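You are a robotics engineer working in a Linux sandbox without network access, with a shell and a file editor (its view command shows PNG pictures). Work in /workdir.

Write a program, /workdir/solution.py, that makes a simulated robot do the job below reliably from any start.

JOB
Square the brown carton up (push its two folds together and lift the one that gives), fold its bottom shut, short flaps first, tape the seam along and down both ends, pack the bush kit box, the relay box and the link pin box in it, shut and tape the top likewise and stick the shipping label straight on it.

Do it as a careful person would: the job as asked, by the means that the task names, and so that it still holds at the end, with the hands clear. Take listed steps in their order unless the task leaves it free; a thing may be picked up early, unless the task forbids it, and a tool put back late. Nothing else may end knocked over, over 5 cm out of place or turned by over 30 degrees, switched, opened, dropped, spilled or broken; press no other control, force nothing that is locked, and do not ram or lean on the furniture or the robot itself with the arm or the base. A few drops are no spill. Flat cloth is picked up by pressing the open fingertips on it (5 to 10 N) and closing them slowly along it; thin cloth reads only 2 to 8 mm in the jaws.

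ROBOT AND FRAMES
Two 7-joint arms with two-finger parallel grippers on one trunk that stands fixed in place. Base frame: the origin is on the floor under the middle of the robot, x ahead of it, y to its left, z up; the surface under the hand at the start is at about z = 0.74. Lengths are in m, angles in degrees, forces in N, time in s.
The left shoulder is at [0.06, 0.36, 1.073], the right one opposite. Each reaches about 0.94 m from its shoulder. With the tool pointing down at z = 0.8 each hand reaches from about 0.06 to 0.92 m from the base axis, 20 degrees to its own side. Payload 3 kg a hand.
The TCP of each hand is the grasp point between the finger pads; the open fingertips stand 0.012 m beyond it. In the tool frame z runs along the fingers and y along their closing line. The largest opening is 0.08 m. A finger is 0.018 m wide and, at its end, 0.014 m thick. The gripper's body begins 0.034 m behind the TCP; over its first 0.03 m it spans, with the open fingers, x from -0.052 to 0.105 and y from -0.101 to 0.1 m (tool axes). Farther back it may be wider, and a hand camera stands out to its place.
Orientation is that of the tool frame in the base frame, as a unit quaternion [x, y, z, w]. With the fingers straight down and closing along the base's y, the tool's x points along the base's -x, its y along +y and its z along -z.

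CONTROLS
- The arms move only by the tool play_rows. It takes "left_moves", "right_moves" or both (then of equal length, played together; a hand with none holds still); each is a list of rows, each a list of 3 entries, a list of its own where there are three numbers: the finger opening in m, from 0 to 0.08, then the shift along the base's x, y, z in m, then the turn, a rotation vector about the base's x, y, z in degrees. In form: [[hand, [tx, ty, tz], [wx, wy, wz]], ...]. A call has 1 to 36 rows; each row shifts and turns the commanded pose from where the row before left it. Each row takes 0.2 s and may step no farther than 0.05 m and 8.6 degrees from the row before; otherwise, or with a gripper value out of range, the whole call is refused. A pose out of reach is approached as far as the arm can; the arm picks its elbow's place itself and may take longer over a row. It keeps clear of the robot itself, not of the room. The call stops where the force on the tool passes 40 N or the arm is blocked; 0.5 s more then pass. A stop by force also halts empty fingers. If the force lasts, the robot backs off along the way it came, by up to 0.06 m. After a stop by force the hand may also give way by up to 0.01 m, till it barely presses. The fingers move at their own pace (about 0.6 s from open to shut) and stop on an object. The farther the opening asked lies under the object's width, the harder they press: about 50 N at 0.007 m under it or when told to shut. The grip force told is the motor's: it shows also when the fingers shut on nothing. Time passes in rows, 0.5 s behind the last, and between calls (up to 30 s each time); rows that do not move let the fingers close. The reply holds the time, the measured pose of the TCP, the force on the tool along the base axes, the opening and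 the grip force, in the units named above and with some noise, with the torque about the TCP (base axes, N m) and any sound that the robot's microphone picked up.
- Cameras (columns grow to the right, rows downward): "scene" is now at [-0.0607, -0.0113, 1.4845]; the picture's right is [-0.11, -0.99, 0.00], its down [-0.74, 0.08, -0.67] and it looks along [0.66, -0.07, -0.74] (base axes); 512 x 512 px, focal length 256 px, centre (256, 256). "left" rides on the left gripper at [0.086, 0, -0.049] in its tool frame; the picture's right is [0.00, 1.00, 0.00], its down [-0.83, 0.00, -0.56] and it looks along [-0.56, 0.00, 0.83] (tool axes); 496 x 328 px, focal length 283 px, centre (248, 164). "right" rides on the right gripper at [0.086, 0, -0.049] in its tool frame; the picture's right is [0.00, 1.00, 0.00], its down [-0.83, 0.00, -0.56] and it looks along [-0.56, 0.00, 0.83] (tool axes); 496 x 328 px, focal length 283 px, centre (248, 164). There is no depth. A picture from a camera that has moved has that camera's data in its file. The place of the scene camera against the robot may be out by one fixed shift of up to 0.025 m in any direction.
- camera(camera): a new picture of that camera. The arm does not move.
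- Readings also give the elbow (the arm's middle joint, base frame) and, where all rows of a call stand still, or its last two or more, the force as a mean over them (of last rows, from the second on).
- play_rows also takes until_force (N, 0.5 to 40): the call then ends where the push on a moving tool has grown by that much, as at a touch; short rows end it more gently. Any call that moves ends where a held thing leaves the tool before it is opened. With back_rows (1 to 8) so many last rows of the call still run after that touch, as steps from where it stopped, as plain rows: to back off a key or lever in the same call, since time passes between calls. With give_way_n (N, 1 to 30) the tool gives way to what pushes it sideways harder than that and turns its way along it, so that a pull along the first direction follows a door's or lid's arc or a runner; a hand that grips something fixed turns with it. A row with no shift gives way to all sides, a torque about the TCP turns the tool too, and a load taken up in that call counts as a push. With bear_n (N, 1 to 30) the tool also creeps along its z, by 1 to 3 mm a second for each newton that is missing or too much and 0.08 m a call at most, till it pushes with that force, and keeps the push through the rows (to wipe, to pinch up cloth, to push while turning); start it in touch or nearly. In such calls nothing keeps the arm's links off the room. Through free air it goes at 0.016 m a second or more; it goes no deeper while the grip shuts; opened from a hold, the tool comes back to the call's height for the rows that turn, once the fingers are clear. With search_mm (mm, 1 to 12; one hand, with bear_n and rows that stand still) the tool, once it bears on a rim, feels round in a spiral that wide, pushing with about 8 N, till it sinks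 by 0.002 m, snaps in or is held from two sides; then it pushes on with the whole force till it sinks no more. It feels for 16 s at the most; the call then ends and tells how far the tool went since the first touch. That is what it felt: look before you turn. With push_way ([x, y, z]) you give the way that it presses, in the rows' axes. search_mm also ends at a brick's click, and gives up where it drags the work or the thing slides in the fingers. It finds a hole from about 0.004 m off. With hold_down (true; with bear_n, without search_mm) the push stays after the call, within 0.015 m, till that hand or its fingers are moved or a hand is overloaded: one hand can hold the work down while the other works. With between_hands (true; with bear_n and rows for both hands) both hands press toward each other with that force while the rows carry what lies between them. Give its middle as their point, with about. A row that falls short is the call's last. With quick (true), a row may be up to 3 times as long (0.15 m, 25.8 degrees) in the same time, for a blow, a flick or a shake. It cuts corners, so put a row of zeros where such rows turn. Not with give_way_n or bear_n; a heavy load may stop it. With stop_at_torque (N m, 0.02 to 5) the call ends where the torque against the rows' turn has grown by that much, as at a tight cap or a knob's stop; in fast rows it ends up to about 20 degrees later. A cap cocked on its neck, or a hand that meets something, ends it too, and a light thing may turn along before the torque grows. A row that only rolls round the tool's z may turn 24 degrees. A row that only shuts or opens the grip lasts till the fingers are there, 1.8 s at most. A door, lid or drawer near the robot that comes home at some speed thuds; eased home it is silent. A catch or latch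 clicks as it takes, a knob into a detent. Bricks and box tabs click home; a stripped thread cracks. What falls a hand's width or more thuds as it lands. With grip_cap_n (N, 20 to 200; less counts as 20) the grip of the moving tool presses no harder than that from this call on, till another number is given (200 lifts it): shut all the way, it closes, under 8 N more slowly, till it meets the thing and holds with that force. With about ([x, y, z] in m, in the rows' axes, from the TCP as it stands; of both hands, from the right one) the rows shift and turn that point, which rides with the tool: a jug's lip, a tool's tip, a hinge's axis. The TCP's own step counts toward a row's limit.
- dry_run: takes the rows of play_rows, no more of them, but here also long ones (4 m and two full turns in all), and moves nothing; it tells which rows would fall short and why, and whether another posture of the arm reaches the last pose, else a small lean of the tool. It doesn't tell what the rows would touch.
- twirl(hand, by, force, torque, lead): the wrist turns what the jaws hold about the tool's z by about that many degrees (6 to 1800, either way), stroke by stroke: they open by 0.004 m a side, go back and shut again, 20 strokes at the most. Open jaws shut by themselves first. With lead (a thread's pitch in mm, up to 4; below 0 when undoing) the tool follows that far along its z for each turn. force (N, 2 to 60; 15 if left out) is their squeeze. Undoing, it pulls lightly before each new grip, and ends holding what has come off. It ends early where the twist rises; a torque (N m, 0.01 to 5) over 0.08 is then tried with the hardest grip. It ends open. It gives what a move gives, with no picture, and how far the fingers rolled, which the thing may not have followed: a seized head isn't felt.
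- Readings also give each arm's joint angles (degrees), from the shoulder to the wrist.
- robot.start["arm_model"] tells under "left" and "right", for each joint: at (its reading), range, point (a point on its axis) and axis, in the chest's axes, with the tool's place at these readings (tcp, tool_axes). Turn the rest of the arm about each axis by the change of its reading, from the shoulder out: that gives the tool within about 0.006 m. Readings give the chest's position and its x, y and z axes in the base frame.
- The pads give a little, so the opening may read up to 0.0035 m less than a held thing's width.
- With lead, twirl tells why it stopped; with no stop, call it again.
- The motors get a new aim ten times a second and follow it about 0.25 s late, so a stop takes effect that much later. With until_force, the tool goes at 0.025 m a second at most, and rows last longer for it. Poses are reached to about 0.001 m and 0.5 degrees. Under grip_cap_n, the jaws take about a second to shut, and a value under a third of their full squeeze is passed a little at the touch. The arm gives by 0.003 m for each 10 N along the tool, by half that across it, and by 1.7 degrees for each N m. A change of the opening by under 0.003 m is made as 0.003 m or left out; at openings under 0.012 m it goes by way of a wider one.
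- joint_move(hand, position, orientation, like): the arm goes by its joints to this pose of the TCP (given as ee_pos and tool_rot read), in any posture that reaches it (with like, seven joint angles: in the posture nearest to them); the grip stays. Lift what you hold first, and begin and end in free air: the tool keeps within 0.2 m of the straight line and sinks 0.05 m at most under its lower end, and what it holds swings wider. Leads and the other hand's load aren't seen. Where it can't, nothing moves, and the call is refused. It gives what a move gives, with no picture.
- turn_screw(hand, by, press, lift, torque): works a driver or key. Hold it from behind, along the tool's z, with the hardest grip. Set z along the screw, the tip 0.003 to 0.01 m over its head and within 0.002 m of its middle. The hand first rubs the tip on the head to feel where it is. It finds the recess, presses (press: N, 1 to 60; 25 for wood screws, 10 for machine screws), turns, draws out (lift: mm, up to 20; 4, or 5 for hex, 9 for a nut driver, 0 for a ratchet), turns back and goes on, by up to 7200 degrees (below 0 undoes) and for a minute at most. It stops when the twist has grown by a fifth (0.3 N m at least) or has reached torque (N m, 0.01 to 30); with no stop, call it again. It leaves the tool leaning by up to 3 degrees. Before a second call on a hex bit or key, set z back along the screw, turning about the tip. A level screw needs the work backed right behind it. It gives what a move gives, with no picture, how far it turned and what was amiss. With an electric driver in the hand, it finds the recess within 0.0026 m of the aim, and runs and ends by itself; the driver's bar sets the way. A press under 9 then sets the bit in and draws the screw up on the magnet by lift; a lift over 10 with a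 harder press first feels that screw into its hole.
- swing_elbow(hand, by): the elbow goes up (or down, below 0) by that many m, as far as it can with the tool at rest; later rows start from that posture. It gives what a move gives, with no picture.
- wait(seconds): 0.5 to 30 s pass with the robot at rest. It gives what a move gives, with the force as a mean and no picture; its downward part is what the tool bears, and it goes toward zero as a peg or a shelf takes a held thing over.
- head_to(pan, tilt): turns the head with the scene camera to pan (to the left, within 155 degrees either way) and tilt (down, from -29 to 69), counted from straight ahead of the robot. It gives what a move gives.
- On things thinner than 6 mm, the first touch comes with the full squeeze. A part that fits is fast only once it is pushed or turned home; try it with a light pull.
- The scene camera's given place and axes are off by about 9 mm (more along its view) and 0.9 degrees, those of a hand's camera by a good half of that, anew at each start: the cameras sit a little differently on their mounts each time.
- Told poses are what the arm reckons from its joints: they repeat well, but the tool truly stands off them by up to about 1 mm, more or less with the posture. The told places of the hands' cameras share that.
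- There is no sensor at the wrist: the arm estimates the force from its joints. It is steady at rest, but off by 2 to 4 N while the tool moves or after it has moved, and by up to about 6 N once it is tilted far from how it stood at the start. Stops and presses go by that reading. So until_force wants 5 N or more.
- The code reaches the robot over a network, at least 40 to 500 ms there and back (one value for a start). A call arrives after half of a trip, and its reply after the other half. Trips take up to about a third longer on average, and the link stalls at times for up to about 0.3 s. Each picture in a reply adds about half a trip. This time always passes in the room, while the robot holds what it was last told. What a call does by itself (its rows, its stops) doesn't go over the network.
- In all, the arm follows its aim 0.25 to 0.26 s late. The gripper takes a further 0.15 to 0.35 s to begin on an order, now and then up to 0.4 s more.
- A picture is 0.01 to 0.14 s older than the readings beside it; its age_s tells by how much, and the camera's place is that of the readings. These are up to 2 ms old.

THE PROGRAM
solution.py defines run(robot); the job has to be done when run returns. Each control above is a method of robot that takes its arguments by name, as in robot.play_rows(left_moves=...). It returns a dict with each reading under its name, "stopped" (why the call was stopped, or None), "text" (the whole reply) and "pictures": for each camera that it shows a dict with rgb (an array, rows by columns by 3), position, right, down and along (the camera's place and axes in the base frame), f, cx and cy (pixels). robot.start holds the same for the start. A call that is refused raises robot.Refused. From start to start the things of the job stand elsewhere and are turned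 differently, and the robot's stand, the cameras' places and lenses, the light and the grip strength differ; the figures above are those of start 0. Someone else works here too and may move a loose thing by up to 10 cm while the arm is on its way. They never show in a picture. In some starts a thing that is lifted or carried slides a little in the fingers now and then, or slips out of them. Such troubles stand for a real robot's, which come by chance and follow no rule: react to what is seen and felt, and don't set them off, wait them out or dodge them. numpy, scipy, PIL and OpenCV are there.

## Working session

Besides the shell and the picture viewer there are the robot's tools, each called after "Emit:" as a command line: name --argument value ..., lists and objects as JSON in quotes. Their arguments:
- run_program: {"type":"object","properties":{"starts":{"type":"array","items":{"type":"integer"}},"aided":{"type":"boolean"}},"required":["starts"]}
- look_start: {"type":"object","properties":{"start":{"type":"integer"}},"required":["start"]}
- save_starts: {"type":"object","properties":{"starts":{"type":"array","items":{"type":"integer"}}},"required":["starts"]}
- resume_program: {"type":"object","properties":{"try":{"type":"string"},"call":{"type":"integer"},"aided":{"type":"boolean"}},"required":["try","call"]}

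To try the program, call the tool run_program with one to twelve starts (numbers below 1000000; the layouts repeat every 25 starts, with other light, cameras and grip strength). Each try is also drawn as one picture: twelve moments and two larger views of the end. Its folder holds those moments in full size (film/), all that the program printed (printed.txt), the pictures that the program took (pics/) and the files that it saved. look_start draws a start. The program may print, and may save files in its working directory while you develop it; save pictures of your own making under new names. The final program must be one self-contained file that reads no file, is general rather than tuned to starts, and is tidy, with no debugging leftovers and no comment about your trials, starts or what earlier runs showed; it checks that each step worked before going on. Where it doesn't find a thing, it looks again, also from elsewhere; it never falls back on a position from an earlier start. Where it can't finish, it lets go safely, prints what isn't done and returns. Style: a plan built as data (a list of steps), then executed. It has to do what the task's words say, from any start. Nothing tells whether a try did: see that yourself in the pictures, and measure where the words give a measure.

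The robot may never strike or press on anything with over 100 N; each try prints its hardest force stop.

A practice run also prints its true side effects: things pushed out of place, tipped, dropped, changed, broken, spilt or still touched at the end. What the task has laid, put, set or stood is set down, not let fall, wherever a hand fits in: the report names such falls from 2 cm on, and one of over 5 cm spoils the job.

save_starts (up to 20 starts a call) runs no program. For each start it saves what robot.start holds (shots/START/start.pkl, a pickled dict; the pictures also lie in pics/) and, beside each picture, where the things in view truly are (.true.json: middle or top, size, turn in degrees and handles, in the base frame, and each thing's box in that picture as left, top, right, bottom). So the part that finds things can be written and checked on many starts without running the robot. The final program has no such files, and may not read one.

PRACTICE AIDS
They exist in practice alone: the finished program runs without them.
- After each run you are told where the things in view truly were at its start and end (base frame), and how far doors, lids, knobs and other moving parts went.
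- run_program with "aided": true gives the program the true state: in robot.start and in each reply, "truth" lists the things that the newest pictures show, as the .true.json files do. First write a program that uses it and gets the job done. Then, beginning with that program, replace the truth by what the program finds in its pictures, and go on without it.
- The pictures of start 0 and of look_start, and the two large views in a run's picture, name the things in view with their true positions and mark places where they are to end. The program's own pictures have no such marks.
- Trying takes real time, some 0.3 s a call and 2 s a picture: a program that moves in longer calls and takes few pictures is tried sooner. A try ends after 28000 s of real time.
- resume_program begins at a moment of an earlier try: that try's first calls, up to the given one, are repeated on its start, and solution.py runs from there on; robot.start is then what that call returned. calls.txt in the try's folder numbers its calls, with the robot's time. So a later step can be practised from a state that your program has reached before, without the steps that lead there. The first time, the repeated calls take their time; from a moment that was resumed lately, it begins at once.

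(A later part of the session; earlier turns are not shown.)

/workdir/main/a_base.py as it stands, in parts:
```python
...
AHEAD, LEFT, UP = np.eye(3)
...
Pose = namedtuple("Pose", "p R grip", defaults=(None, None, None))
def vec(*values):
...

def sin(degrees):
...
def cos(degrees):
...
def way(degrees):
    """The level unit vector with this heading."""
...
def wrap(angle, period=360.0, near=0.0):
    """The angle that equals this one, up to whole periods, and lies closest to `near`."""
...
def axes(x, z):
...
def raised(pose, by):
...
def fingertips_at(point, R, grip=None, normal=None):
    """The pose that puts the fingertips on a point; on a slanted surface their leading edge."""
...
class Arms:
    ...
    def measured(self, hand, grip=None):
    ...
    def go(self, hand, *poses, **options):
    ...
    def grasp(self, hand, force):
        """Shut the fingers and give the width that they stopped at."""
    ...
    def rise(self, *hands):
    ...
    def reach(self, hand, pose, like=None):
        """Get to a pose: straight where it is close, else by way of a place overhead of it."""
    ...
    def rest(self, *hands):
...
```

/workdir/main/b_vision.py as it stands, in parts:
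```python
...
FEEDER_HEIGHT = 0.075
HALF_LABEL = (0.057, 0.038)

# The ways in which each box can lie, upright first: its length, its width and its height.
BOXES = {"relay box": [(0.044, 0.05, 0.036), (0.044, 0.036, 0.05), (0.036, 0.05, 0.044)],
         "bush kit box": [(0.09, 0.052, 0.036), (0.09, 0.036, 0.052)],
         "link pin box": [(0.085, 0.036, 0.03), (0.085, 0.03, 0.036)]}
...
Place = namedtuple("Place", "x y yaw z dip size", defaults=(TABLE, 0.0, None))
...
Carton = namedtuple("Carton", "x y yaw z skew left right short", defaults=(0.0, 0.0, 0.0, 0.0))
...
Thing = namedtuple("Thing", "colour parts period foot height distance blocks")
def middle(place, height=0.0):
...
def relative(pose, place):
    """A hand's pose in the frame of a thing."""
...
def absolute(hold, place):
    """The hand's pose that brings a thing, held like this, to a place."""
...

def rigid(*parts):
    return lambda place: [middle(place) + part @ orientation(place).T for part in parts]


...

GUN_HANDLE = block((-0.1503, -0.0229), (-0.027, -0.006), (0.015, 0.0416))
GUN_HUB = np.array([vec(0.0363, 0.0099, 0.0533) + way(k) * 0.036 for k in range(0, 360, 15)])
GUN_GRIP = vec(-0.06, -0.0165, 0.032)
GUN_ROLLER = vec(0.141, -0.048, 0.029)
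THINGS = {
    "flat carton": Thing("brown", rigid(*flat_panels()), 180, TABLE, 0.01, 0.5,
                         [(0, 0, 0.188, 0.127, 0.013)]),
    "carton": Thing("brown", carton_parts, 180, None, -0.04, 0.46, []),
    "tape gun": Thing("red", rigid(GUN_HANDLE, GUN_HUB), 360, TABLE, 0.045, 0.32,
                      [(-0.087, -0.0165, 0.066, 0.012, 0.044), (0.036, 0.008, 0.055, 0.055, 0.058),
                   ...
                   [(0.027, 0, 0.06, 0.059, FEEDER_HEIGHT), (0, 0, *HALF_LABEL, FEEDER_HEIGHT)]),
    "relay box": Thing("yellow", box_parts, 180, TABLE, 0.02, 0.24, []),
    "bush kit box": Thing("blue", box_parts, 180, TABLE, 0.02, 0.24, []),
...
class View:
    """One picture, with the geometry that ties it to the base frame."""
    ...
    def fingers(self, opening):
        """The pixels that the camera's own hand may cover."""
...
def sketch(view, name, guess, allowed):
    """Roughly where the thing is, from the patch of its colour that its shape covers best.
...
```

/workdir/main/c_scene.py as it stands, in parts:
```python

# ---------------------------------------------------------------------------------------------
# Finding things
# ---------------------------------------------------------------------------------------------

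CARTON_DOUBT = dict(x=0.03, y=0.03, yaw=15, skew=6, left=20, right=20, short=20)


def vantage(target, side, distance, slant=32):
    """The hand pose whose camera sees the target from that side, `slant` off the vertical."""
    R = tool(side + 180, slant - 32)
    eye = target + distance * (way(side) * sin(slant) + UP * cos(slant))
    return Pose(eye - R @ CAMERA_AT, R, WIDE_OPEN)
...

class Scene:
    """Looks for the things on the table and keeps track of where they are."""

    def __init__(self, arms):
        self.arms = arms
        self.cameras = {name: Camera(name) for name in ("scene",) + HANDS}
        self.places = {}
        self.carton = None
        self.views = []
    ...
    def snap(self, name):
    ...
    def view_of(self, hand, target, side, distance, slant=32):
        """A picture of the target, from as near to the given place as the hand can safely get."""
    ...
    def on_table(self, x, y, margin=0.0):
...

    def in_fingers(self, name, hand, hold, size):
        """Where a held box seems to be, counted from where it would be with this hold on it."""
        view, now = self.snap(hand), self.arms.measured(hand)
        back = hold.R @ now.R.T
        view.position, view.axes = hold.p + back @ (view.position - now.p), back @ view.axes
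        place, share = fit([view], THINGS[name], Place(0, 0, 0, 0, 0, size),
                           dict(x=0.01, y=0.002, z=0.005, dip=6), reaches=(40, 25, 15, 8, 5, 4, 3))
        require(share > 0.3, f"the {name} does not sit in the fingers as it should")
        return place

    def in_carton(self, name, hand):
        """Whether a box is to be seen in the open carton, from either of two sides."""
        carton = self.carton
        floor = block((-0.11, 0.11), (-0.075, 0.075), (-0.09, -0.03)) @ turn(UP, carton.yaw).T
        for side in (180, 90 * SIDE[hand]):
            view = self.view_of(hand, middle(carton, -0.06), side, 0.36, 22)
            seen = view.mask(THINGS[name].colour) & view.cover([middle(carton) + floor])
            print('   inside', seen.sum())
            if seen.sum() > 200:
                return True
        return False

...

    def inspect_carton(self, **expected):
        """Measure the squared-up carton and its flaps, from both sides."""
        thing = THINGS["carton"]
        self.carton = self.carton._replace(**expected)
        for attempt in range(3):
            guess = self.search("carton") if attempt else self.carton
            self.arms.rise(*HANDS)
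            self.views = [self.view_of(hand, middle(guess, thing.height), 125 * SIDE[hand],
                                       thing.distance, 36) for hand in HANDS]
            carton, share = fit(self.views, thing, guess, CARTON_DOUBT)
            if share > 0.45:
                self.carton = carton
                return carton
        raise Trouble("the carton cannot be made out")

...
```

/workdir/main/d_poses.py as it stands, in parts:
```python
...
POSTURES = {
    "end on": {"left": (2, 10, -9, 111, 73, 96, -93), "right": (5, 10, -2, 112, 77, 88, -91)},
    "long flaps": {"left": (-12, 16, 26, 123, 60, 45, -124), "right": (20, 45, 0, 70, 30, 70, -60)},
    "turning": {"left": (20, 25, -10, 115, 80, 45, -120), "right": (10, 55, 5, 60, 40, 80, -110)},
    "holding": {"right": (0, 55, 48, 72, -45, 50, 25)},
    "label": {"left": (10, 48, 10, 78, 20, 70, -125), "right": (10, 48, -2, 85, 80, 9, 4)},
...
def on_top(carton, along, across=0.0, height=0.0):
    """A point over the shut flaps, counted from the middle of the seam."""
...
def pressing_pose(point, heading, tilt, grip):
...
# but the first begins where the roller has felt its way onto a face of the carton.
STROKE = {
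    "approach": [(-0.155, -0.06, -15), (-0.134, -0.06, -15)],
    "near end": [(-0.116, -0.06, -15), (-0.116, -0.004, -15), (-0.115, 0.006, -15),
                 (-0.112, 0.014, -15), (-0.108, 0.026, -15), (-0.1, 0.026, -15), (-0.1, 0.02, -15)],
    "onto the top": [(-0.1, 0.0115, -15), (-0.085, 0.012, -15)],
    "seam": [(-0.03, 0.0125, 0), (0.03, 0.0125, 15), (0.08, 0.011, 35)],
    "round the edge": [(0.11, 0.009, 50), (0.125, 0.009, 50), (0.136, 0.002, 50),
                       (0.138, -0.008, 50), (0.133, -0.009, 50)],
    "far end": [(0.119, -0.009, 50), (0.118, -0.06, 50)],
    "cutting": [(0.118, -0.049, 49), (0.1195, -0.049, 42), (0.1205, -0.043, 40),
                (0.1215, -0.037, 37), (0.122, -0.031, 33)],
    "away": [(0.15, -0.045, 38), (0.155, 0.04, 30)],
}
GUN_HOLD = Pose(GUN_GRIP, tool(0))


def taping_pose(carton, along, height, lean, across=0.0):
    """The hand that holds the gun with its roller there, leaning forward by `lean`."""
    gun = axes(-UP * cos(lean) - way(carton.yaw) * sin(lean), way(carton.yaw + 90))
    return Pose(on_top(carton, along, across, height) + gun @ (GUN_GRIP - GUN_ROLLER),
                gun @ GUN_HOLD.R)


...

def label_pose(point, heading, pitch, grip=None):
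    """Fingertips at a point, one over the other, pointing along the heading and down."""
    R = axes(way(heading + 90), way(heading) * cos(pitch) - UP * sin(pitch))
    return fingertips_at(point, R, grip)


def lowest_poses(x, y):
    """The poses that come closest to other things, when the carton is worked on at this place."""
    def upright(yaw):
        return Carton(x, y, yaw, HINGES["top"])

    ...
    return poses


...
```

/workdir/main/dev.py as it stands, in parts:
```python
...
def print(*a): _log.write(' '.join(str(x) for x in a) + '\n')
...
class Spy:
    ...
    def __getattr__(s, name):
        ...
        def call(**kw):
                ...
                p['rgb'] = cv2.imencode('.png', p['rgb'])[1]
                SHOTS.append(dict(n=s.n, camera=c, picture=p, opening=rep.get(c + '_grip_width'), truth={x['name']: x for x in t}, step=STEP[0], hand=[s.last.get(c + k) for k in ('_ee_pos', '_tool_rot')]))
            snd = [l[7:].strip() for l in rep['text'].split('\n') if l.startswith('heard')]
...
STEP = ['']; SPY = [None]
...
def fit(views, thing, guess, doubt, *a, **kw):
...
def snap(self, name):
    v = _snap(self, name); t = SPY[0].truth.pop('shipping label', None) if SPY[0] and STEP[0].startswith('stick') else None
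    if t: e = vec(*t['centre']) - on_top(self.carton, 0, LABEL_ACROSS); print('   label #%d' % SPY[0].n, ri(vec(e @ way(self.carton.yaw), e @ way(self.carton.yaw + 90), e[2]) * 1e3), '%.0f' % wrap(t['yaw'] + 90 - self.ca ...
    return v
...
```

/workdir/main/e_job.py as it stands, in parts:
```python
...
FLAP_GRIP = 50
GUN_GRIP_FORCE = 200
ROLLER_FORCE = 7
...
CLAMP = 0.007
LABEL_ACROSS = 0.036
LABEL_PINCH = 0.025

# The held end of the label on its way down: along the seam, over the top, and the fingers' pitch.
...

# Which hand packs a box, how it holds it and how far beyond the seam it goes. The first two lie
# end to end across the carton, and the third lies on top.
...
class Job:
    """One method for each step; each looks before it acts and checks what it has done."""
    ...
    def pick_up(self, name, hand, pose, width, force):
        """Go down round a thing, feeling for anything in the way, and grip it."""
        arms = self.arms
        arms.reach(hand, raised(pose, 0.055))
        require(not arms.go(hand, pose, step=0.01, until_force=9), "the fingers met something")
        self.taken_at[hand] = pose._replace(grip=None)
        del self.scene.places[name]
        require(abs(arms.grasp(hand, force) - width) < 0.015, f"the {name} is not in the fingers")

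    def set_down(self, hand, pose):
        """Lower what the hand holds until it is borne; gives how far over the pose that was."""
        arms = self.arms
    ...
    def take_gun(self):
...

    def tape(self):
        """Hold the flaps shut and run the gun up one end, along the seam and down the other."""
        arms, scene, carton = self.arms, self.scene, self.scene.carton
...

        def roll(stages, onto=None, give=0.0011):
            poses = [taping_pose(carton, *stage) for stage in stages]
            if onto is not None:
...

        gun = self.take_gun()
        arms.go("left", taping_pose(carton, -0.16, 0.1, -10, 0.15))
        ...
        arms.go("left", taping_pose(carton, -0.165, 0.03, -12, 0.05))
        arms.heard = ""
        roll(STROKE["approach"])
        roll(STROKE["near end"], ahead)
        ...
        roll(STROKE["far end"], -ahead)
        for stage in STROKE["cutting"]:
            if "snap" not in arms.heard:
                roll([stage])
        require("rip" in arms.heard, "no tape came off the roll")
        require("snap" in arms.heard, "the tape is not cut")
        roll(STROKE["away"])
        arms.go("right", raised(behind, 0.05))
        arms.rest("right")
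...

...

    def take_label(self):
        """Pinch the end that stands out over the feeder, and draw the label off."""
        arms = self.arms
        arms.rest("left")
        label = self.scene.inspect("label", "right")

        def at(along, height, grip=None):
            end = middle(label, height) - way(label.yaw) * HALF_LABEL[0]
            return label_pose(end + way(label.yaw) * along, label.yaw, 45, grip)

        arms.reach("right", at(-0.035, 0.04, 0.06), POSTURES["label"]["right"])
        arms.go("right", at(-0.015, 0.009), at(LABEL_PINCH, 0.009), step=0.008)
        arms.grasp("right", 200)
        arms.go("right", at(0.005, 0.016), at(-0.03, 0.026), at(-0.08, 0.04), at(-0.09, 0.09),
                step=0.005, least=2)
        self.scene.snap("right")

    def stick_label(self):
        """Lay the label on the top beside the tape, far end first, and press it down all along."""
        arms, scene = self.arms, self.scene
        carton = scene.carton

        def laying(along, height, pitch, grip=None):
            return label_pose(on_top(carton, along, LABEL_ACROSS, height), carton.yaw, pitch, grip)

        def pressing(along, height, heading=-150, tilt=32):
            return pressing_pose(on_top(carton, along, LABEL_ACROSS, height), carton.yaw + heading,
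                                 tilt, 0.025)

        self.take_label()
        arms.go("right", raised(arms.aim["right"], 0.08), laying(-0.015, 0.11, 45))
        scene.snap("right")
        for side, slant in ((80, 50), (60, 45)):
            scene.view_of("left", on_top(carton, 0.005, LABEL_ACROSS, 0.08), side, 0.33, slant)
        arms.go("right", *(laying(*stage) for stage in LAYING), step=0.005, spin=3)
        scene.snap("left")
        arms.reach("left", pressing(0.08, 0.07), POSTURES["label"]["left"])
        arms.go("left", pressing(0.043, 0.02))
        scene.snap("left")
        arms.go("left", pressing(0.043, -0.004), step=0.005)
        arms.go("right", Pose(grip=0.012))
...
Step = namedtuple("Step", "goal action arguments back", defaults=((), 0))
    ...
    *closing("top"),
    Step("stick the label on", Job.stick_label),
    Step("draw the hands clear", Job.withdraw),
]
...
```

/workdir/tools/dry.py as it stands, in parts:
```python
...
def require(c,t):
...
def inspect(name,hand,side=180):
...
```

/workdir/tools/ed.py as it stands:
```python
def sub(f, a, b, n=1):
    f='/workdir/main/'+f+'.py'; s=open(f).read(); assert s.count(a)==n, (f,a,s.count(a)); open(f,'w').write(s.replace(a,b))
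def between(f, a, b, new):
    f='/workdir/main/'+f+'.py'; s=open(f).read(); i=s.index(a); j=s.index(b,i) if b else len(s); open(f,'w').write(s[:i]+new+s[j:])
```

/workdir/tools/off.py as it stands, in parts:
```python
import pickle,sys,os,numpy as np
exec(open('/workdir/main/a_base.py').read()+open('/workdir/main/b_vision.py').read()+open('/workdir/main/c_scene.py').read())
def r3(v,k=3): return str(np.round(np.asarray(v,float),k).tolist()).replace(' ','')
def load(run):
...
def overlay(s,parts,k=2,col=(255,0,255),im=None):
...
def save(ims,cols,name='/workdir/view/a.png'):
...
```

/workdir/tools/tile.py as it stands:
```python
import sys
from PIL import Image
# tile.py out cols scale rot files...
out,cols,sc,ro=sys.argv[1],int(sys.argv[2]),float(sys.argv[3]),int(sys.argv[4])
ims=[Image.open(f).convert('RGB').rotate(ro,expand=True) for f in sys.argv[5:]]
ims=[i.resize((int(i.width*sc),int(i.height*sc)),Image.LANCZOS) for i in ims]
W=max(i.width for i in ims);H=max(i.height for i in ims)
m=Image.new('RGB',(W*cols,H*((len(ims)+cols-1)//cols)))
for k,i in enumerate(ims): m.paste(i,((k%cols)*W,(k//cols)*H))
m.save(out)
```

View /workdir/view/a.png

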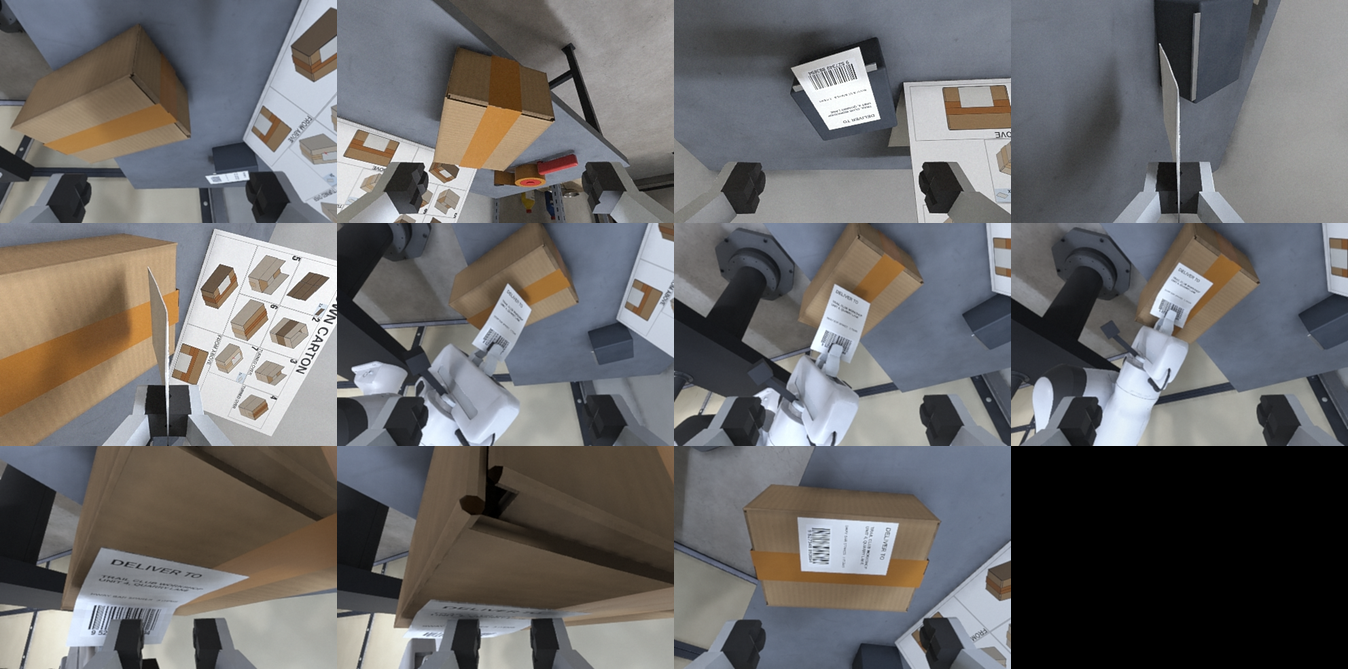

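```bash
cd /workdir && python - <<'E'
exec(open('tools/ed.py').read())
between('d_poses','STROKE = {','GUN_HOLD =','''STROKE = {
    "approach": [(-0.155, -0.045, -15), (-0.134, -0.045, -15)],
    "near end": [(-0.116, -0.045, -15), (-0.116, -0.004, -15), (-0.115, 0.006, -15),
                 (-0.112, 0.014, -15), (-0.108, 0.026, -15), (-0.1, 0.026, -15), (-0.1, 0.02, -15)],
    "onto the top": [(-0.1, 0.0115, -15), (-0.085, 0.012, -15)],
    "seam": [(-0.03, 0.0125, 0), (0.03, 0.0125, 15), (0.08, 0.011, 35)],
    "round the edge": [(0.11, 0.009, 50), (0.125, 0.009, 50), (0.136, 0.002, 50),
                       (0.138, -0.008, 50), (0.133, -0.009, 50)],
    "far end": [(0.119, -0.009, 50), (0.118, -0.045, 50)],
    "cutting": [(0.1195, -0.045, 42), (0.1205, -0.043, 39), (0.1215, -0.037, 36),
                (0.122, -0.031, 33)],
    "away": [(0.15, -0.04, 38), (0.155, 0.04, 30)],
}
''')
between('e_job','        for stage in STROKE["cutting"]:','        arms.go("right", raised(behind, 0.05))','''        for stage in STROKE["cutting"]:
            if not self.tape_is_cut():
                roll([stage])
        roll(STROKE["away"])
        require(self.tape_is_cut() or "rip" not in arms.heard, "the tape is not cut")
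''')
sub('e_job','''    def tape(self):
''','''    def tape_is_cut(self):
        """Whether the snap of the blade was heard later than the rip of the roll."""
        return self.arms.heard.rfind("snap") > self.arms.heard.rfind("rip")

    def tape(self):
''')
# ---- label
sub('b_vision','''GUN_HANDLE =''','''def hanging_label():
    """The label as it hangs from the fingers, counted from where their tips pinch it."""
    first, strips = -AHEAD * LABEL_PINCH, []
    for droop in (0, 10, 15):
        last = first + vec(cos(droop), 0, -sin(droop)) * HALF_LABEL[0] * 2 / 3
        strips.append(np.array([end + LEFT * HALF_LABEL[1] * side
                                for end in (first, last) for side in (-1, 1)]))
        first = last
    return strips


GUN_HANDLE =''')
sub('b_vision','HALF_LABEL = (0.057, 0.038)\n','HALF_LABEL = (0.057, 0.038)\nLABEL_PINCH = 0.025\n')
sub('e_job','LABEL_PINCH = 0.025\n','')
sub('b_vision','''    "relay box": Thing(''','''    "held label": Thing("white", rigid(*hanging_label()), 180, None, 0.0, 0.33, []),
    "relay box": Thing(''')
between('c_scene','    def in_fingers(','    def in_carton(','''    def in_fingers(self, name, hand, hold, doubt, view=None):
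        """Where a held thing seems to be, counted from where it would be with this hold on it."""
        view, now = view or self.snap(hand), self.arms.measured(hand)
        back = hold.R @ now.R.T
        view.position, view.axes = hold.p + back @ (view.position - now.p), back @ view.axes
        guess = Place(0, 0, 0, 0, 0, self.sizes.get(name))
        place, share = fit([view], THINGS[name], guess, doubt, reaches=(40, 25, 15, 8, 5, 4, 3))
        require(share > 0.3, f"the {name} does not sit in the fingers as it should")
        return place

''')
E
grep -n "in_fingers" main/*.py; cat tools/off.py | head -20 | cut -c1-200; ls runs/*/shots.pkl | tr '\n' ' '
```

```text
main/c_scene.py:142:    def in_fingers(self, name, hand, hold, doubt, view=None):
main/e_job.py:478:        gripped = scene.in_fingers(name, hand, hold, place.size)
main/e_job.py:483:        carried = scene.in_fingers(name, hand, hold, place.size)
import pickle,sys,os,numpy as np
exec(open('/workdir/main/a_base.py').read()+open('/workdir/main/b_vision.py').read()+open('/workdir/main/c_scene.py').read())
def r3(v,k=3): return str(np.round(np.asarray(v,float),k).tolist()).replace(' ','')
def load(run):
    S=pickle.load(open(f'/workdir/runs/{run}/shots.pkl','rb')); cams={n:Camera(n) for n in('scene','left','right')}
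    for s in S:
        p=s['picture']; p['rgb']=cv2.imdecode(p['rgb'],1); s['view']=View(cams[s['camera']],p,s['opening'])
    return S,cams
def overlay(s,parts,k=2,col=(255,0,255),im=None):
    v=s['view']; im=cv2.resize(s['picture']['rgb'],None,fx=k,fy=k,interpolation=cv2.INTER_CUBIC) if im is None else im
    w,n=v.outline(parts)
    for p in (w@v.project(np.vstack(parts))+.5)*k-.5: cv2.circle(im,tuple((p*16).round().astype(int).tolist()),12,col,-1,cv2.LINE_AA,4)
    return im
def save(ims,cols,name='/workdir/view/a.png'):
    h=max(i.shape[0] for i in ims); w=max(i.shape[1] for i in ims); ims=[np.pad(i,((0,h-i.shape[0]),(0,w-i.shape[1]),(0,0))) for i in ims]; ims+=[ims[0]*0]*(-len(ims)%cols)
    cv2.imwrite(name,np.vstack([np.hstack(ims[i:i+cols]) for i in range(0,len(ims),cols)])[...,::-1])
runs/054_start0/shots.pkl runs/054_start2/shots.pkl runs/055_start12/shots.pkl runs/055_start19/shots.pkl runs/055_start3/shots.pkl runs/055_start8/shots.pkl runs/056_start0/shots.pkl runs/056_start4/shots.pkl runs/057_start4/shots.pkl runs/058_start4/shots.pkl runs/059_start4/shots.pkl runs/060_start4/shots.pkl runs/061_start4/shots.pkl runs/064_start4/shots.pkl runs/065_start4/shots.pkl runs/066_start4/shots.pkl runs/067_start4/shots.pkl runs/068_start4/shots.pkl runs/069_start4/shots.pkl runs/070_start4/shots.pkl runs/071_start4/shots.pkl runs/072_start4/shots.pkl runs/073_start4/shots.pkl runs/074_start0/shots.pkl runs/074_start4/shots.pkl runs/075_start4/shots.pkl runs/076_start4/shots.pkl runs/077_start4/shots.pkl runs/078_start4/shots.pkl runs/079_start4/shots.pkl runs/080_start4/shots.pkl runs/081_start4/shots.pkl runs/082_start4/shots.pkl runs/083_start0/shots.pkl runs/084_start0/shots.pkl 
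```

```bash
cd /workdir && grep -h -A1 "held " runs/06[4-9]*/log.txt runs/07*/log.txt | grep "held\|STOP" | cut -c1-100 | head -40; python tools/tile.py view/a.png 3 0.8 0 runs/084_start0/pics/{436_left,489_left,594_left}.png
```

```text
   #325 STOP stopped in row 16 (right hand): the held thing left the tool; the commanded pose is now
   TROUBLE #325 stopped in row 16 (right hand): the held thing left the tool; the commanded pose is 
   held relay box [1.3,-0.6,-4.3] [0.0,-2.4] q0.94
   held relay box [-0.4,-0.1,-4.3] [0.0,-2.1] q1.00
   held relay box [0.2,-0.2,-3.9] [0.0,-2.3] q0.97
   held bush kit box [0.4,0.1,-5.2] [0.0,-1.2] q0.80
   held bush kit box [-0.9,0.4,-6.3] [0.0,0.3] q0.98
   held link pin box [-2.8,0.1,-5.7] [0.0,-1.3] q0.94
   held link pin box [-2.6,-0.2,-6.5] [0.0,-1.9] q0.93
   held relay box [-0.7,0.1,-4.2] [0.0,-1.8] q1.00
   held relay box [0.2,-0.3,-3.5] [0.0,-2.2] q0.98
   held bush kit box [-0.8,0.4,-5.1] [0.0,-1.2] q0.98
   held bush kit box [-1.7,0.1,-5.6] [0.0,0.5] q0.99
   held link pin box [-2.6,0.4,-4.9] [0.0,-1.4] q0.97
   held link pin box [-3.5,0.2,-7.0] [0.0,-2.0] q0.94
   held relay box [0.2,0.1,-4.2] [0.0,-2.0] q1.00
   held relay box [0.6,-0.3,-3.7] [0.0,-2.2] q0.94
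   held bush kit box [-0.4,0.8,-5.0] [0.0,-1.5] q0.98
   held bush kit box [-1.5,0.5,-6.7] [0.0,0.4] q0.98
   held link pin box [-2.6,0.1,-5.2] [0.0,-1.5] q0.94
   held link pin box [-3.7,0.2,-6.7] [0.0,-1.7] q0.96
   held relay box [-0.1,0.0,-4.2] [0.0,-2.0] q0.99
   held relay box [0.9,0.1,-3.8] [0.0,-2.3] q0.94
   held bush kit box [-0.3,0.5,-5.1] [0.0,-1.5] q0.97
   held bush kit box [-1.0,0.4,-6.5] [0.0,0.2] q0.99
   held link pin box [-2.7,-0.0,-5.3] [0.0,-1.4] q0.94
   held link pin box [-1.9,-0.2,-11.8] [0.0,-4.6] q0.82
   held relay box [-0.1,0.1,-4.4] [0.0,-2.0] q0.99
   held relay box [-1.4,-0.3,-4.2] [0.0,2.6] q0.78
   #314 STOP stopped in row 22 (left hand): the arm was blocked (hand on something outside); the com
   held relay box [-0.3,0.5,-4.0] [0.0,-2.1] q0.96
   #345 STOP stopped in row 19 (left hand): the held thing left the tool; the commanded pose is now 
   TROUBLE #345 stopped in row 19 (left hand): the held thing left the tool; the commanded pose is n
   #225 STOP stopped in row 7 (left hand): the held thing left the tool; the commanded pose is now t
Could not get clear: stopped in row 7 (left hand): the held thing left the tool; the commanded pose 
   #169 STOP stopped in row 7 (left hand): the held thing left the tool; the commanded pose is now t
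   TROUBLE #169 stopped in row 7 (left hand): the held thing left the tool; the commanded pose is no
Could not fold the short bottom flaps: stopped in row 7 (left hand): the held thing left the tool; t
   #170 STOP stopped in row 1 (right hand): the held thing left the tool; the commanded pose is now 
Could not get clear: stopped in row 1 (right hand): the held thing left the tool; the commanded pose
```

View /workdir/view/a.png

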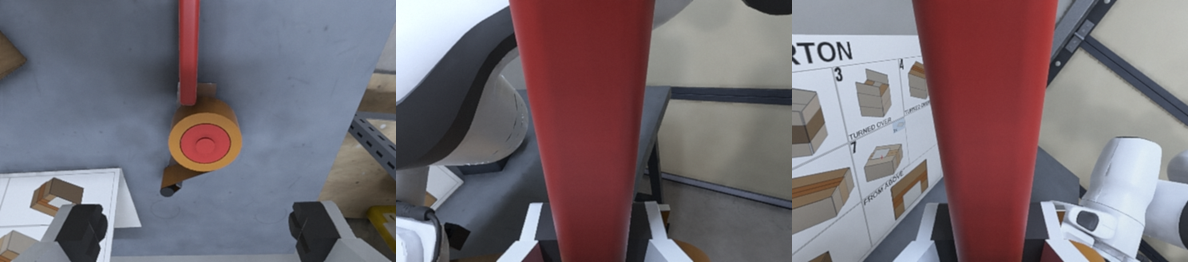

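```bash
cd /workdir && python - <<'E'
exec(open('tools/ed.py').read())
between('c_scene','    def in_fingers(','    def in_carton(','''    def in_fingers(self, name, hand, hold, view, size=None):
        """Where a held thing seems to be, counted from where it would be with this hold on it."""
        now = self.arms.measured(hand)
        back = hold.R @ now.R.T
        view.position, view.axes = hold.p + back @ (view.position - now.p), back @ view.axes
        place, share = fit([view], THINGS[name], Place(0, 0, 0, 0, 0, size), SLIPS[name],
                           reaches=(40, 25, 15, 8, 5, 4, 3))
        require(share > 0.3, f"the {name} does not sit in the fingers as it should")
        return place

''')
sub('c_scene','short=20)\n','''short=20)

# How far each thing may slide and turn in the fingers.
SLIPS = {"held label": dict(x=0.01, y=0.01, z=0.002, yaw=10, dip=2),
         "tape gun": dict(y=0.002, z=0.005, yaw=2, dip=6),
         **dict.fromkeys(BOXES, dict(x=0.01, y=0.002, z=0.005, dip=6))}
''')
E
cat > x/held.py <<'E'
import sys; sys.path.insert(0,'/workdir/tools')
from off import *
exec(open('/workdir/main/d_poses.py').read())
S,cams=load('084_start0'); st=pickle.load(open('/workdir/runs/084_start0/state21.pkl','rb'))
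for k,(m,t) in st['cams'].items(): cams[k].mount,cams[k].table=m,t
for s in S: s['view']=View(cams[s['camera']],s['picture'],s['opening'])
class A:
    def measured(s,h): return s.p
sc=Scene(A()); ims=[]
for s in S:
    if s['camera']=='left' and 0.015<s['opening']<0.024:
        sc.arms.p=Pose(np.array(s['hand'][0]),Rotation.from_quat(s['hand'][1]).as_matrix())
        p=sc.in_fingers('tape gun','left',GUN_HOLD,s['view']); print(s['n'],r3(p[:5],4),r3(absolute(Pose(GUN_ROLLER,np.eye(3)),p).p-GUN_ROLLER)); ims.append(overlay(s,THINGS['tape gun'].parts(p),1))
r=[s for s in S if s['n']==582][0]; sc.arms.p=Pose(np.array(r['hand'][0]),Rotation.from_quat(r['hand'][1]).as_matrix())
for s in S:
    if s['n'] in(585,587):
        p=sc.in_fingers('held label','right',label_pose(np.zeros(3),0,0),s['view']); print(s['n'],r3(p[:5],4)); ims.append(overlay(s,THINGS['held label'].parts(p),1))
save(ims,3)
E
python x/held.py
```

```text
Traceback (most recent call last):
  File "/workdir/x/held.py", line 11, in <module>
    if s['camera']=='left' and 0.015<s['opening']<0.024:
                               ^^^^^^^^^^^^^^^^^^^^^^^^
TypeError: '<' not supported between instances of 'float' and 'NoneType'
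```

View /workdir/view/a.png

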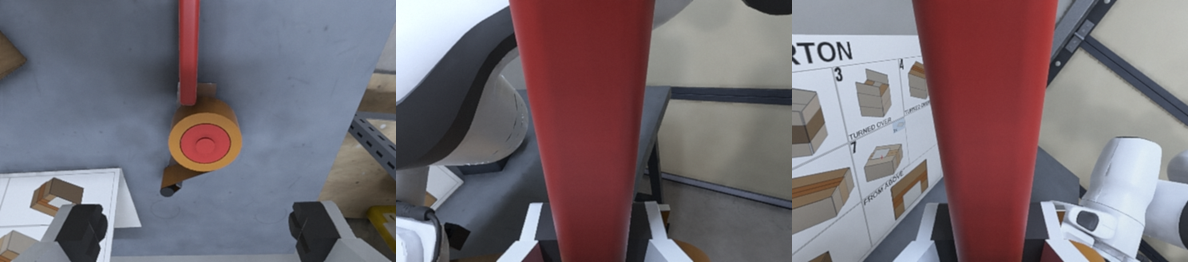

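```bash
cd /workdir && sed -i "s/opening=rep.get(c + '_grip_width')/opening=s.last.get(c + '_grip_width')/" main/dev.py && sed -i "s/^for s in S: s\['view'\]=/for s in S: s['opening']=None if s['camera']=='scene' else 0.022 if 430<s['n']<545 else 0.08; s['view']=/" x/held.py && python x/held.py
```

```text
436 [0.0,-0.0003,0.6172,0.0013,0.1043] [0.001,0.001,0.001]
511 [0.0,-0.0013,-0.4505,-0.0003,0.4424] [-0.0,-0.002,-0.001]
540 [0.0,-0.0006,0.052,-0.001,0.7916] [0.0,-0.001,-0.003]
585 [0.0027,0.0012,1.0882,0.0011,-1.2856]
587 [0.0029,0.0001,0.6589,0.0013,-1.4767]
```

View /workdir/view/a.png

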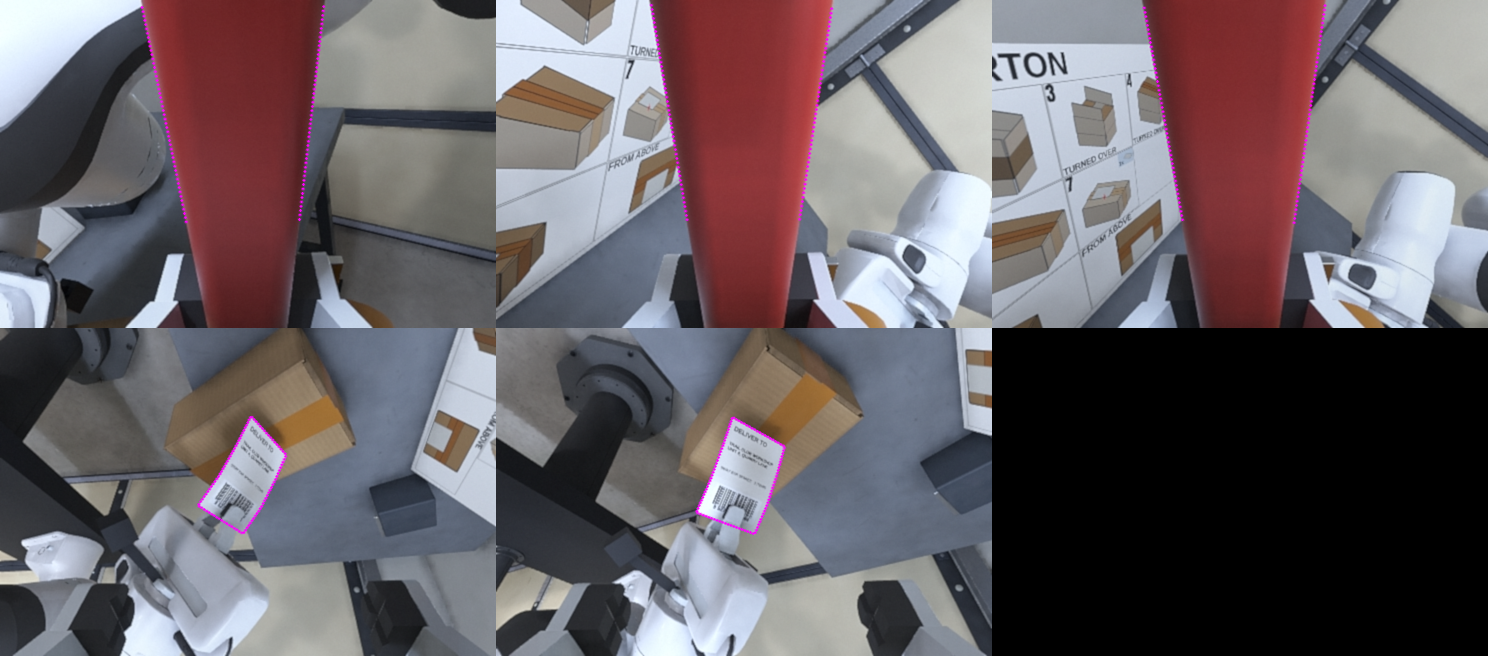

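```bash
cd /workdir && python - <<'E'
exec(open('tools/ed.py').read())
sub('b_vision','''def rigid(*parts):''','''def slipped(hold, before, after):
    """The new hold on a thing that first seemed to be at one place and now at another."""
    return absolute(relative(hold, after), before)


def rigid(*parts):''')
sub('d_poses','''def taping_pose(carton, along, height, lean, across=0.0):''','''def taping_pose(carton, along, height, lean, across=0.0, hold=GUN_HOLD):''')
sub('d_poses','''gun @ (GUN_GRIP - GUN_ROLLER),
                gun @ GUN_HOLD.R)''','''gun @ (hold.p - GUN_ROLLER), gun @ hold.R)''')
sub('e_job','''        arms = self.arms
        arms.rest("right")
        gun = self.scene.inspect("tape gun", "left")
        pose = absolute(GUN_HOLD, gun)._replace(grip=0.06)
        self.pick_up("tape gun", "left", pose, 0.02, GUN_GRIP_FORCE)
        arms.go("left", raised(arms.aim["left"], 0.03), step=0.01)
        arms.rise("left")
        return gun
''','''        """Lift the gun; gives where it lay and how it first sat in the fingers."""
        arms, scene = self.arms, self.scene
        arms.rest("right")
        gun = scene.inspect("tape gun", "left")
        pose = absolute(GUN_HOLD, gun)._replace(grip=0.06)
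        self.pick_up("tape gun", "left", pose, 0.02, FULL_GRIP)
        gripped = scene.in_fingers("tape gun", "left", GUN_HOLD)
        arms.go("left", raised(arms.aim["left"], 0.03), step=0.01)
        arms.rise("left")
        return gun, gripped
''')
sub('e_job','GUN_GRIP_FORCE = 200','FULL_GRIP = 200')
sub('e_job','gun = self.take_gun()','gun, gripped = self.take_gun()')
sub('e_job','poses = [taping_pose(carton, *stage) for stage in stages]','poses = [taping_pose(carton, *stage, hold=hold) for stage in stages]')
sub('e_job','''        arms.heard = ""
''','''        hold = slipped(GUN_HOLD, gripped, scene.in_fingers("tape gun", "left", GUN_HOLD))
        arms.heard = ""
''')
sub('c_scene','def in_fingers(self, name, hand, hold, view, size=None):','def in_fingers(self, name, hand, hold, size=None, view=None):')
sub('c_scene','        now = self.arms.measured(hand)\n','        view, now = view or self.snap(hand), self.arms.measured(hand)\n')
between('e_job','    def take_label(self):','\n\n# -------','''    def take_label(self):
        """Pinch the end that stands out over the feeder, and draw the label off."""
        arms = self.arms
        arms.rest("left")
        label = self.scene.inspect("label", "right")

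        def at(along, height, grip=None):
            return label_pose(label, along - HALF_LABEL[0], height, 45)._replace(grip=grip)

        arms.reach("right", at(-0.035, 0.04, 0.06), POSTURES["label"]["right"])
        arms.go("right", at(-0.015, 0.009), at(LABEL_PINCH, 0.009), step=0.008)
        arms.grasp("right", FULL_GRIP)
        arms.go("right", at(0.005, 0.016), at(-0.03, 0.026), at(-0.08, 0.04), at(-0.09, 0.09),
                step=0.005, least=2)

    def lay_label(self):
        """Lay the label beside the tape, far end first, and hold that end while letting go."""
        arms, scene = self.arms, self.scene
        goal = label_place(scene.carton)
        self.take_label()
        arms.go("right", raised(arms.aim["right"], 0.08), label_pose(goal, -0.018, 0.11, 45))
        view = scene.view_of("left", middle(goal, 0.08), goal.yaw + 35, 0.33, 45)
        hold = relative(LABEL_HOLD, scene.in_fingers("held label", "right", LABEL_HOLD, view=view))
        arms.go("right", *(label_pose(goal, *stage, hold) for stage in LAYING), step=0.005, spin=3)
        arms.reach("left", dabbing_pose(goal, 0.08, 0.07, 210, 32), POSTURES["label"]["left"])
        arms.go("left", dabbing_pose(goal, 0.043, 0.02, 210, 32))
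        arms.go("left", dabbing_pose(goal, 0.043, -0.004, 210, 32), step=0.005)
        arms.go("right", Pose(grip=0.012))
        arms.go("right", label_pose(goal, -0.075, 0.02, 45, hold),
                label_pose(goal, -0.1, 0.04, 45, hold), step=0.005)
        arms.rest("right")
        arms.go("left", raised(arms.aim["left"], 0.03), step=0.006)

    def press_label(self):
        """Press the label down all over, and check that it lies straight."""
        arms, scene = self.arms, self.scene
        label = scene.inspect_label()
        arms.reach("left", dabbing_pose(label, 0.044, 0.04), POSTURES["label"]["left"])
        for grip, direction in ((0.014, -1), (0.044, 1)):
            arms.go("left", *(dabbing_pose(label, along * direction, height)._replace(grip=grip)
                              for along in np.linspace(-0.044, 0.044, 5)
                              for height in (0.014, -0.004, -0.004, 0.014)), step=0.007)
        label = scene.inspect_label()
        require(abs(label.yaw - scene.carton.yaw) < 6, "the label lies askew")
''')
between('e_job','LABEL_ACROSS =','# Which hand packs','\n')
between('d_poses','def label_pose(','def lowest_poses','''LABEL_HOLD = fingertips_at(np.zeros(3), axes(LEFT, AHEAD))

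# The held end of the label on its way down: along its place, over it, and the fingers' pitch.
LAYING = [(-0.018, 0.07, 35), (-0.018, 0.055, 35), (-0.023, 0.042, 38), (-0.026, 0.029, 42),
          (-0.029, 0.018, 45)]


def label_pose(place, along, height, pitch, hold=LABEL_HOLD):
    """Fingers that pinch the label's end from above and below, pointing along it and down."""
    x, y, z = middle(place, height) + way(place.yaw) * along
    return absolute(hold, Place(x, y, place.yaw, z, pitch))


def dabbing_pose(place, along, height, heading=180, tilt=10):
    return pressing_pose(middle(place, height) + way(place.yaw) * along, place.yaw + heading, tilt,
                         0.025)


''')
sub('c_scene','class Scene:','''def label_place(carton):
    """Where the label belongs: along the left half of the top."""
    x, y, z = middle(carton, 0.001) + way(carton.yaw + 90) * 0.036
    return Place(x, y, carton.yaw, z)


class Scene:''')
sub('c_scene','''    def inspect_carton(''','''    def inspect_label(self):
        """Measure the label that lies on the carton."""
        guess = label_place(self.carton)
        view = self.view_of("left", middle(guess), 120, 0.26)
        label, share = fit([view], THINGS["label"], guess, dict(x=0.02, y=0.02, yaw=10),
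                           reaches=(30, 20, 12, 8, 5, 3))
        require(share > 0.4, "the label is not on the carton")
        return label

    def inspect_carton(''')
sub('e_job','''    Step("stick the label on", Job.stick_label),
''','''    Step("lay the label on the top", Job.lay_label),
    Step("press the label down", Job.press_label),
''')
sub('dev',"STEP[0].startswith('stick')","'label' in STEP[0]"); sub('dev',"on_top(self.carton, 0, LABEL_ACROSS)","middle(label_place(self.carton))")
E
cat > x/multi.py <<'E'
import sys,time; sys.path.insert(0,'/workdir/tools')
from off import *
import re
run=sys.argv[1]
S,cams=load(run); import glob; st=pickle.load(open(sorted(glob.glob(f'/workdir/runs/{run}/state*.pkl'),key=os.path.getmtime)[-1],'rb'))
for k,(m,t) in st['cams'].items(): cams[k].mount,cams[k].table=m,t
for s in S: s['view']=View(cams[s['camera']],s['picture'],None if s['camera']=='scene' else 0.08)
fits=[eval(m[0])+[float(m[1]),float(m[2])]+eval(m[3]) for m in re.findall(r'fit carton (\S+) (\S+) z(\S+) (\S+)',open(f'/workdir/runs/{run}/log.txt').read())]
pairs=[(a,b) for a,b in zip(S,S[1:]) if a['camera']=='left' and b['camera']=='right' and abs(a['picture']['along'][2]+cos(36))<.02 and abs(b['picture']['along'][2]+cos(36))<.02]
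print(len(fits),len(pairs))
sc=Scene(None); sc.left,sc.right=.7,-.7; T=THINGS['carton']
for f,(a,b) in list(zip(fits,pairs))[:14]:
    c=Carton(*f); V=[a['view'],b['view']]; good,q0=fit(V,T,c,CARTON_DOUBT)
    sc.carton=c._replace(x=c.x+.06,y=c.y-.05,yaw=c.yaw+40,skew=0,left=0,right=0,short=0); t=time.time()
    w,qw=fit(V,T,sc.carton,CARTON_DOUBT)
    starts=[]
    for fl in [(0,0,0),(-30,-30,0),(40,0,85),(0,40,85),(42,42,85),(90,90,90)]:
        for v in V[:1]:
            g=sketch(v,'carton',Carton(*sc.carton[:5],*fl),lambda x,y:sc.on_table(x,y,-.03))
            if g: starts.append(g._replace(yaw=wrap(g.yaw,180,sc.carton.yaw)))
    R=sorted([fit(V,T,g,CARTON_DOUBT) for g in starts],key=lambda r:-r[1])
    print(r3(good[2:3]+good[5:],0),'q%.2f wrong q%.2f'%(q0,qw),'|',len(starts),*['%s %s q%.2f'%(r3((np.array(p[:2])-good[:2])*1e3,0),r3(p[2:3]+p[5:],0),q) for p,q in R[:1]],r3([q for p,q in R[1:]],2),'%.1fs'%(time.time()-t))
E
python x/multi.py 083_start0
```

```text
17 2
[49.0,0.0,12.0,2.0] q0.06 wrong q0.07 | 6 [-154.0,-721.0] [169.0,-30.0,-30.0,0.0] q0.85 [0.85,0.19,0.19,0.18,0.15] 1.7s
[84.0,1.0,2.0,2.0] q0.64 wrong q0.48 | 6 [37.0,73.0] [141.0,0.0,0.0,0.0] q0.31 [0.31,0.31,0.31,0.31,0.31] 1.7s
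```

```bash
cd /workdir && sed -i 's/cos(36))<.02/cos(38.2))<.008/g' x/multi.py && python x/multi.py 083_start0
```

```text
17 17
[52.0,0.0,1.0,1.0] q0.81 wrong q0.26 | 6 [136.0,401.0] [170.0,6.0,0.0,4.0] q0.28 [0.27,0.23,0.22,0.21,0.2] 1.5s
[90.0,1.0,2.0,2.0] q0.80 wrong q0.17 | 6 [0.0,-0.0] [90.0,-1.0,2.0,2.0] q0.82 [0.81,0.58,0.19,0.18,0.15] 1.6s
[90.0,39.0,2.0,109.0] q0.66 wrong q0.15 | 6 [0.0,0.0] [90.0,39.0,2.0,97.0] q0.67 [0.62,0.57,0.38,0.25,0.2] 1.5s
[25.0,43.0,1.0,124.0] q0.74 wrong q0.16 | 6 [176.0,394.0] [-13.0,-30.0,-28.0,29.0] q0.40 [0.38,0.36,0.35,0.35,0.3] 1.5s
[26.0,48.0,43.0,81.0] q0.78 wrong q0.09 | 6 [179.0,387.0] [-13.0,-30.0,-30.0,35.0] q0.43 [0.38,0.36,0.36,0.32,0.22] 1.5s
[25.0,88.0,87.0,86.0] q0.77 wrong q0.08 | 6 [148.0,397.0] [-10.0,0.0,8.0,6.0] q0.45 [0.39,0.35,0.33,0.33,0.21] 1.6s
[-0.0,2.0,3.0,3.0] q0.92 wrong q0.31 | 6 [244.0,416.0] [64.0,41.0,-13.0,85.0] q0.53 [0.52,0.51,0.5,0.5,0.5] 1.4s
[0.0,-46.0,-47.0,4.0] q0.74 wrong q0.12 | 6 [243.0,416.0] [63.0,41.0,0.0,84.0] q0.43 [0.42,0.4,0.4,0.4,0.34] 1.3s
[180.0,-9.0,-7.0,3.0] q0.86 wrong q0.19 | 6 [244.0,417.0] [244.0,-6.0,41.0,85.0] q0.47 [0.47,0.47,0.45,0.45,0.42] 1.5s
[90.0,19.0,-7.0,2.0] q0.79 wrong q0.09 | 6 [-0.0,0.0] [90.0,-11.0,-8.0,2.0] q0.82 [0.79,0.41,0.36,0.36,0.35] 1.4s
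[90.0,37.0,-7.0,108.0] q0.69 wrong q0.13 | 6 [0.0,0.0] [90.0,37.0,-7.0,96.0] q0.69 [0.64,0.48,0.47,0.4,0.28] 1.4s
[25.0,34.0,-7.0,120.0] q0.71 wrong q0.12 | 6 [-1.0,-0.0] [25.0,34.0,-8.0,83.0] q0.73 [0.65,0.53,0.5,0.49,0.48] 1.3s
[25.0,41.0,39.0,84.0] q0.81 wrong q0.10 | 6 [225.0,424.0] [87.0,-66.0,-13.0,0.0] q0.49 [0.41,0.4,0.4,0.38,0.29] 1.4s
[26.0,88.0,88.0,87.0] q0.76 wrong q0.07 | 6 [-0.0,-0.0] [25.0,88.0,87.0,87.0] q0.77 [0.76,0.63,0.5,0.28,0.26] 1.4s
```

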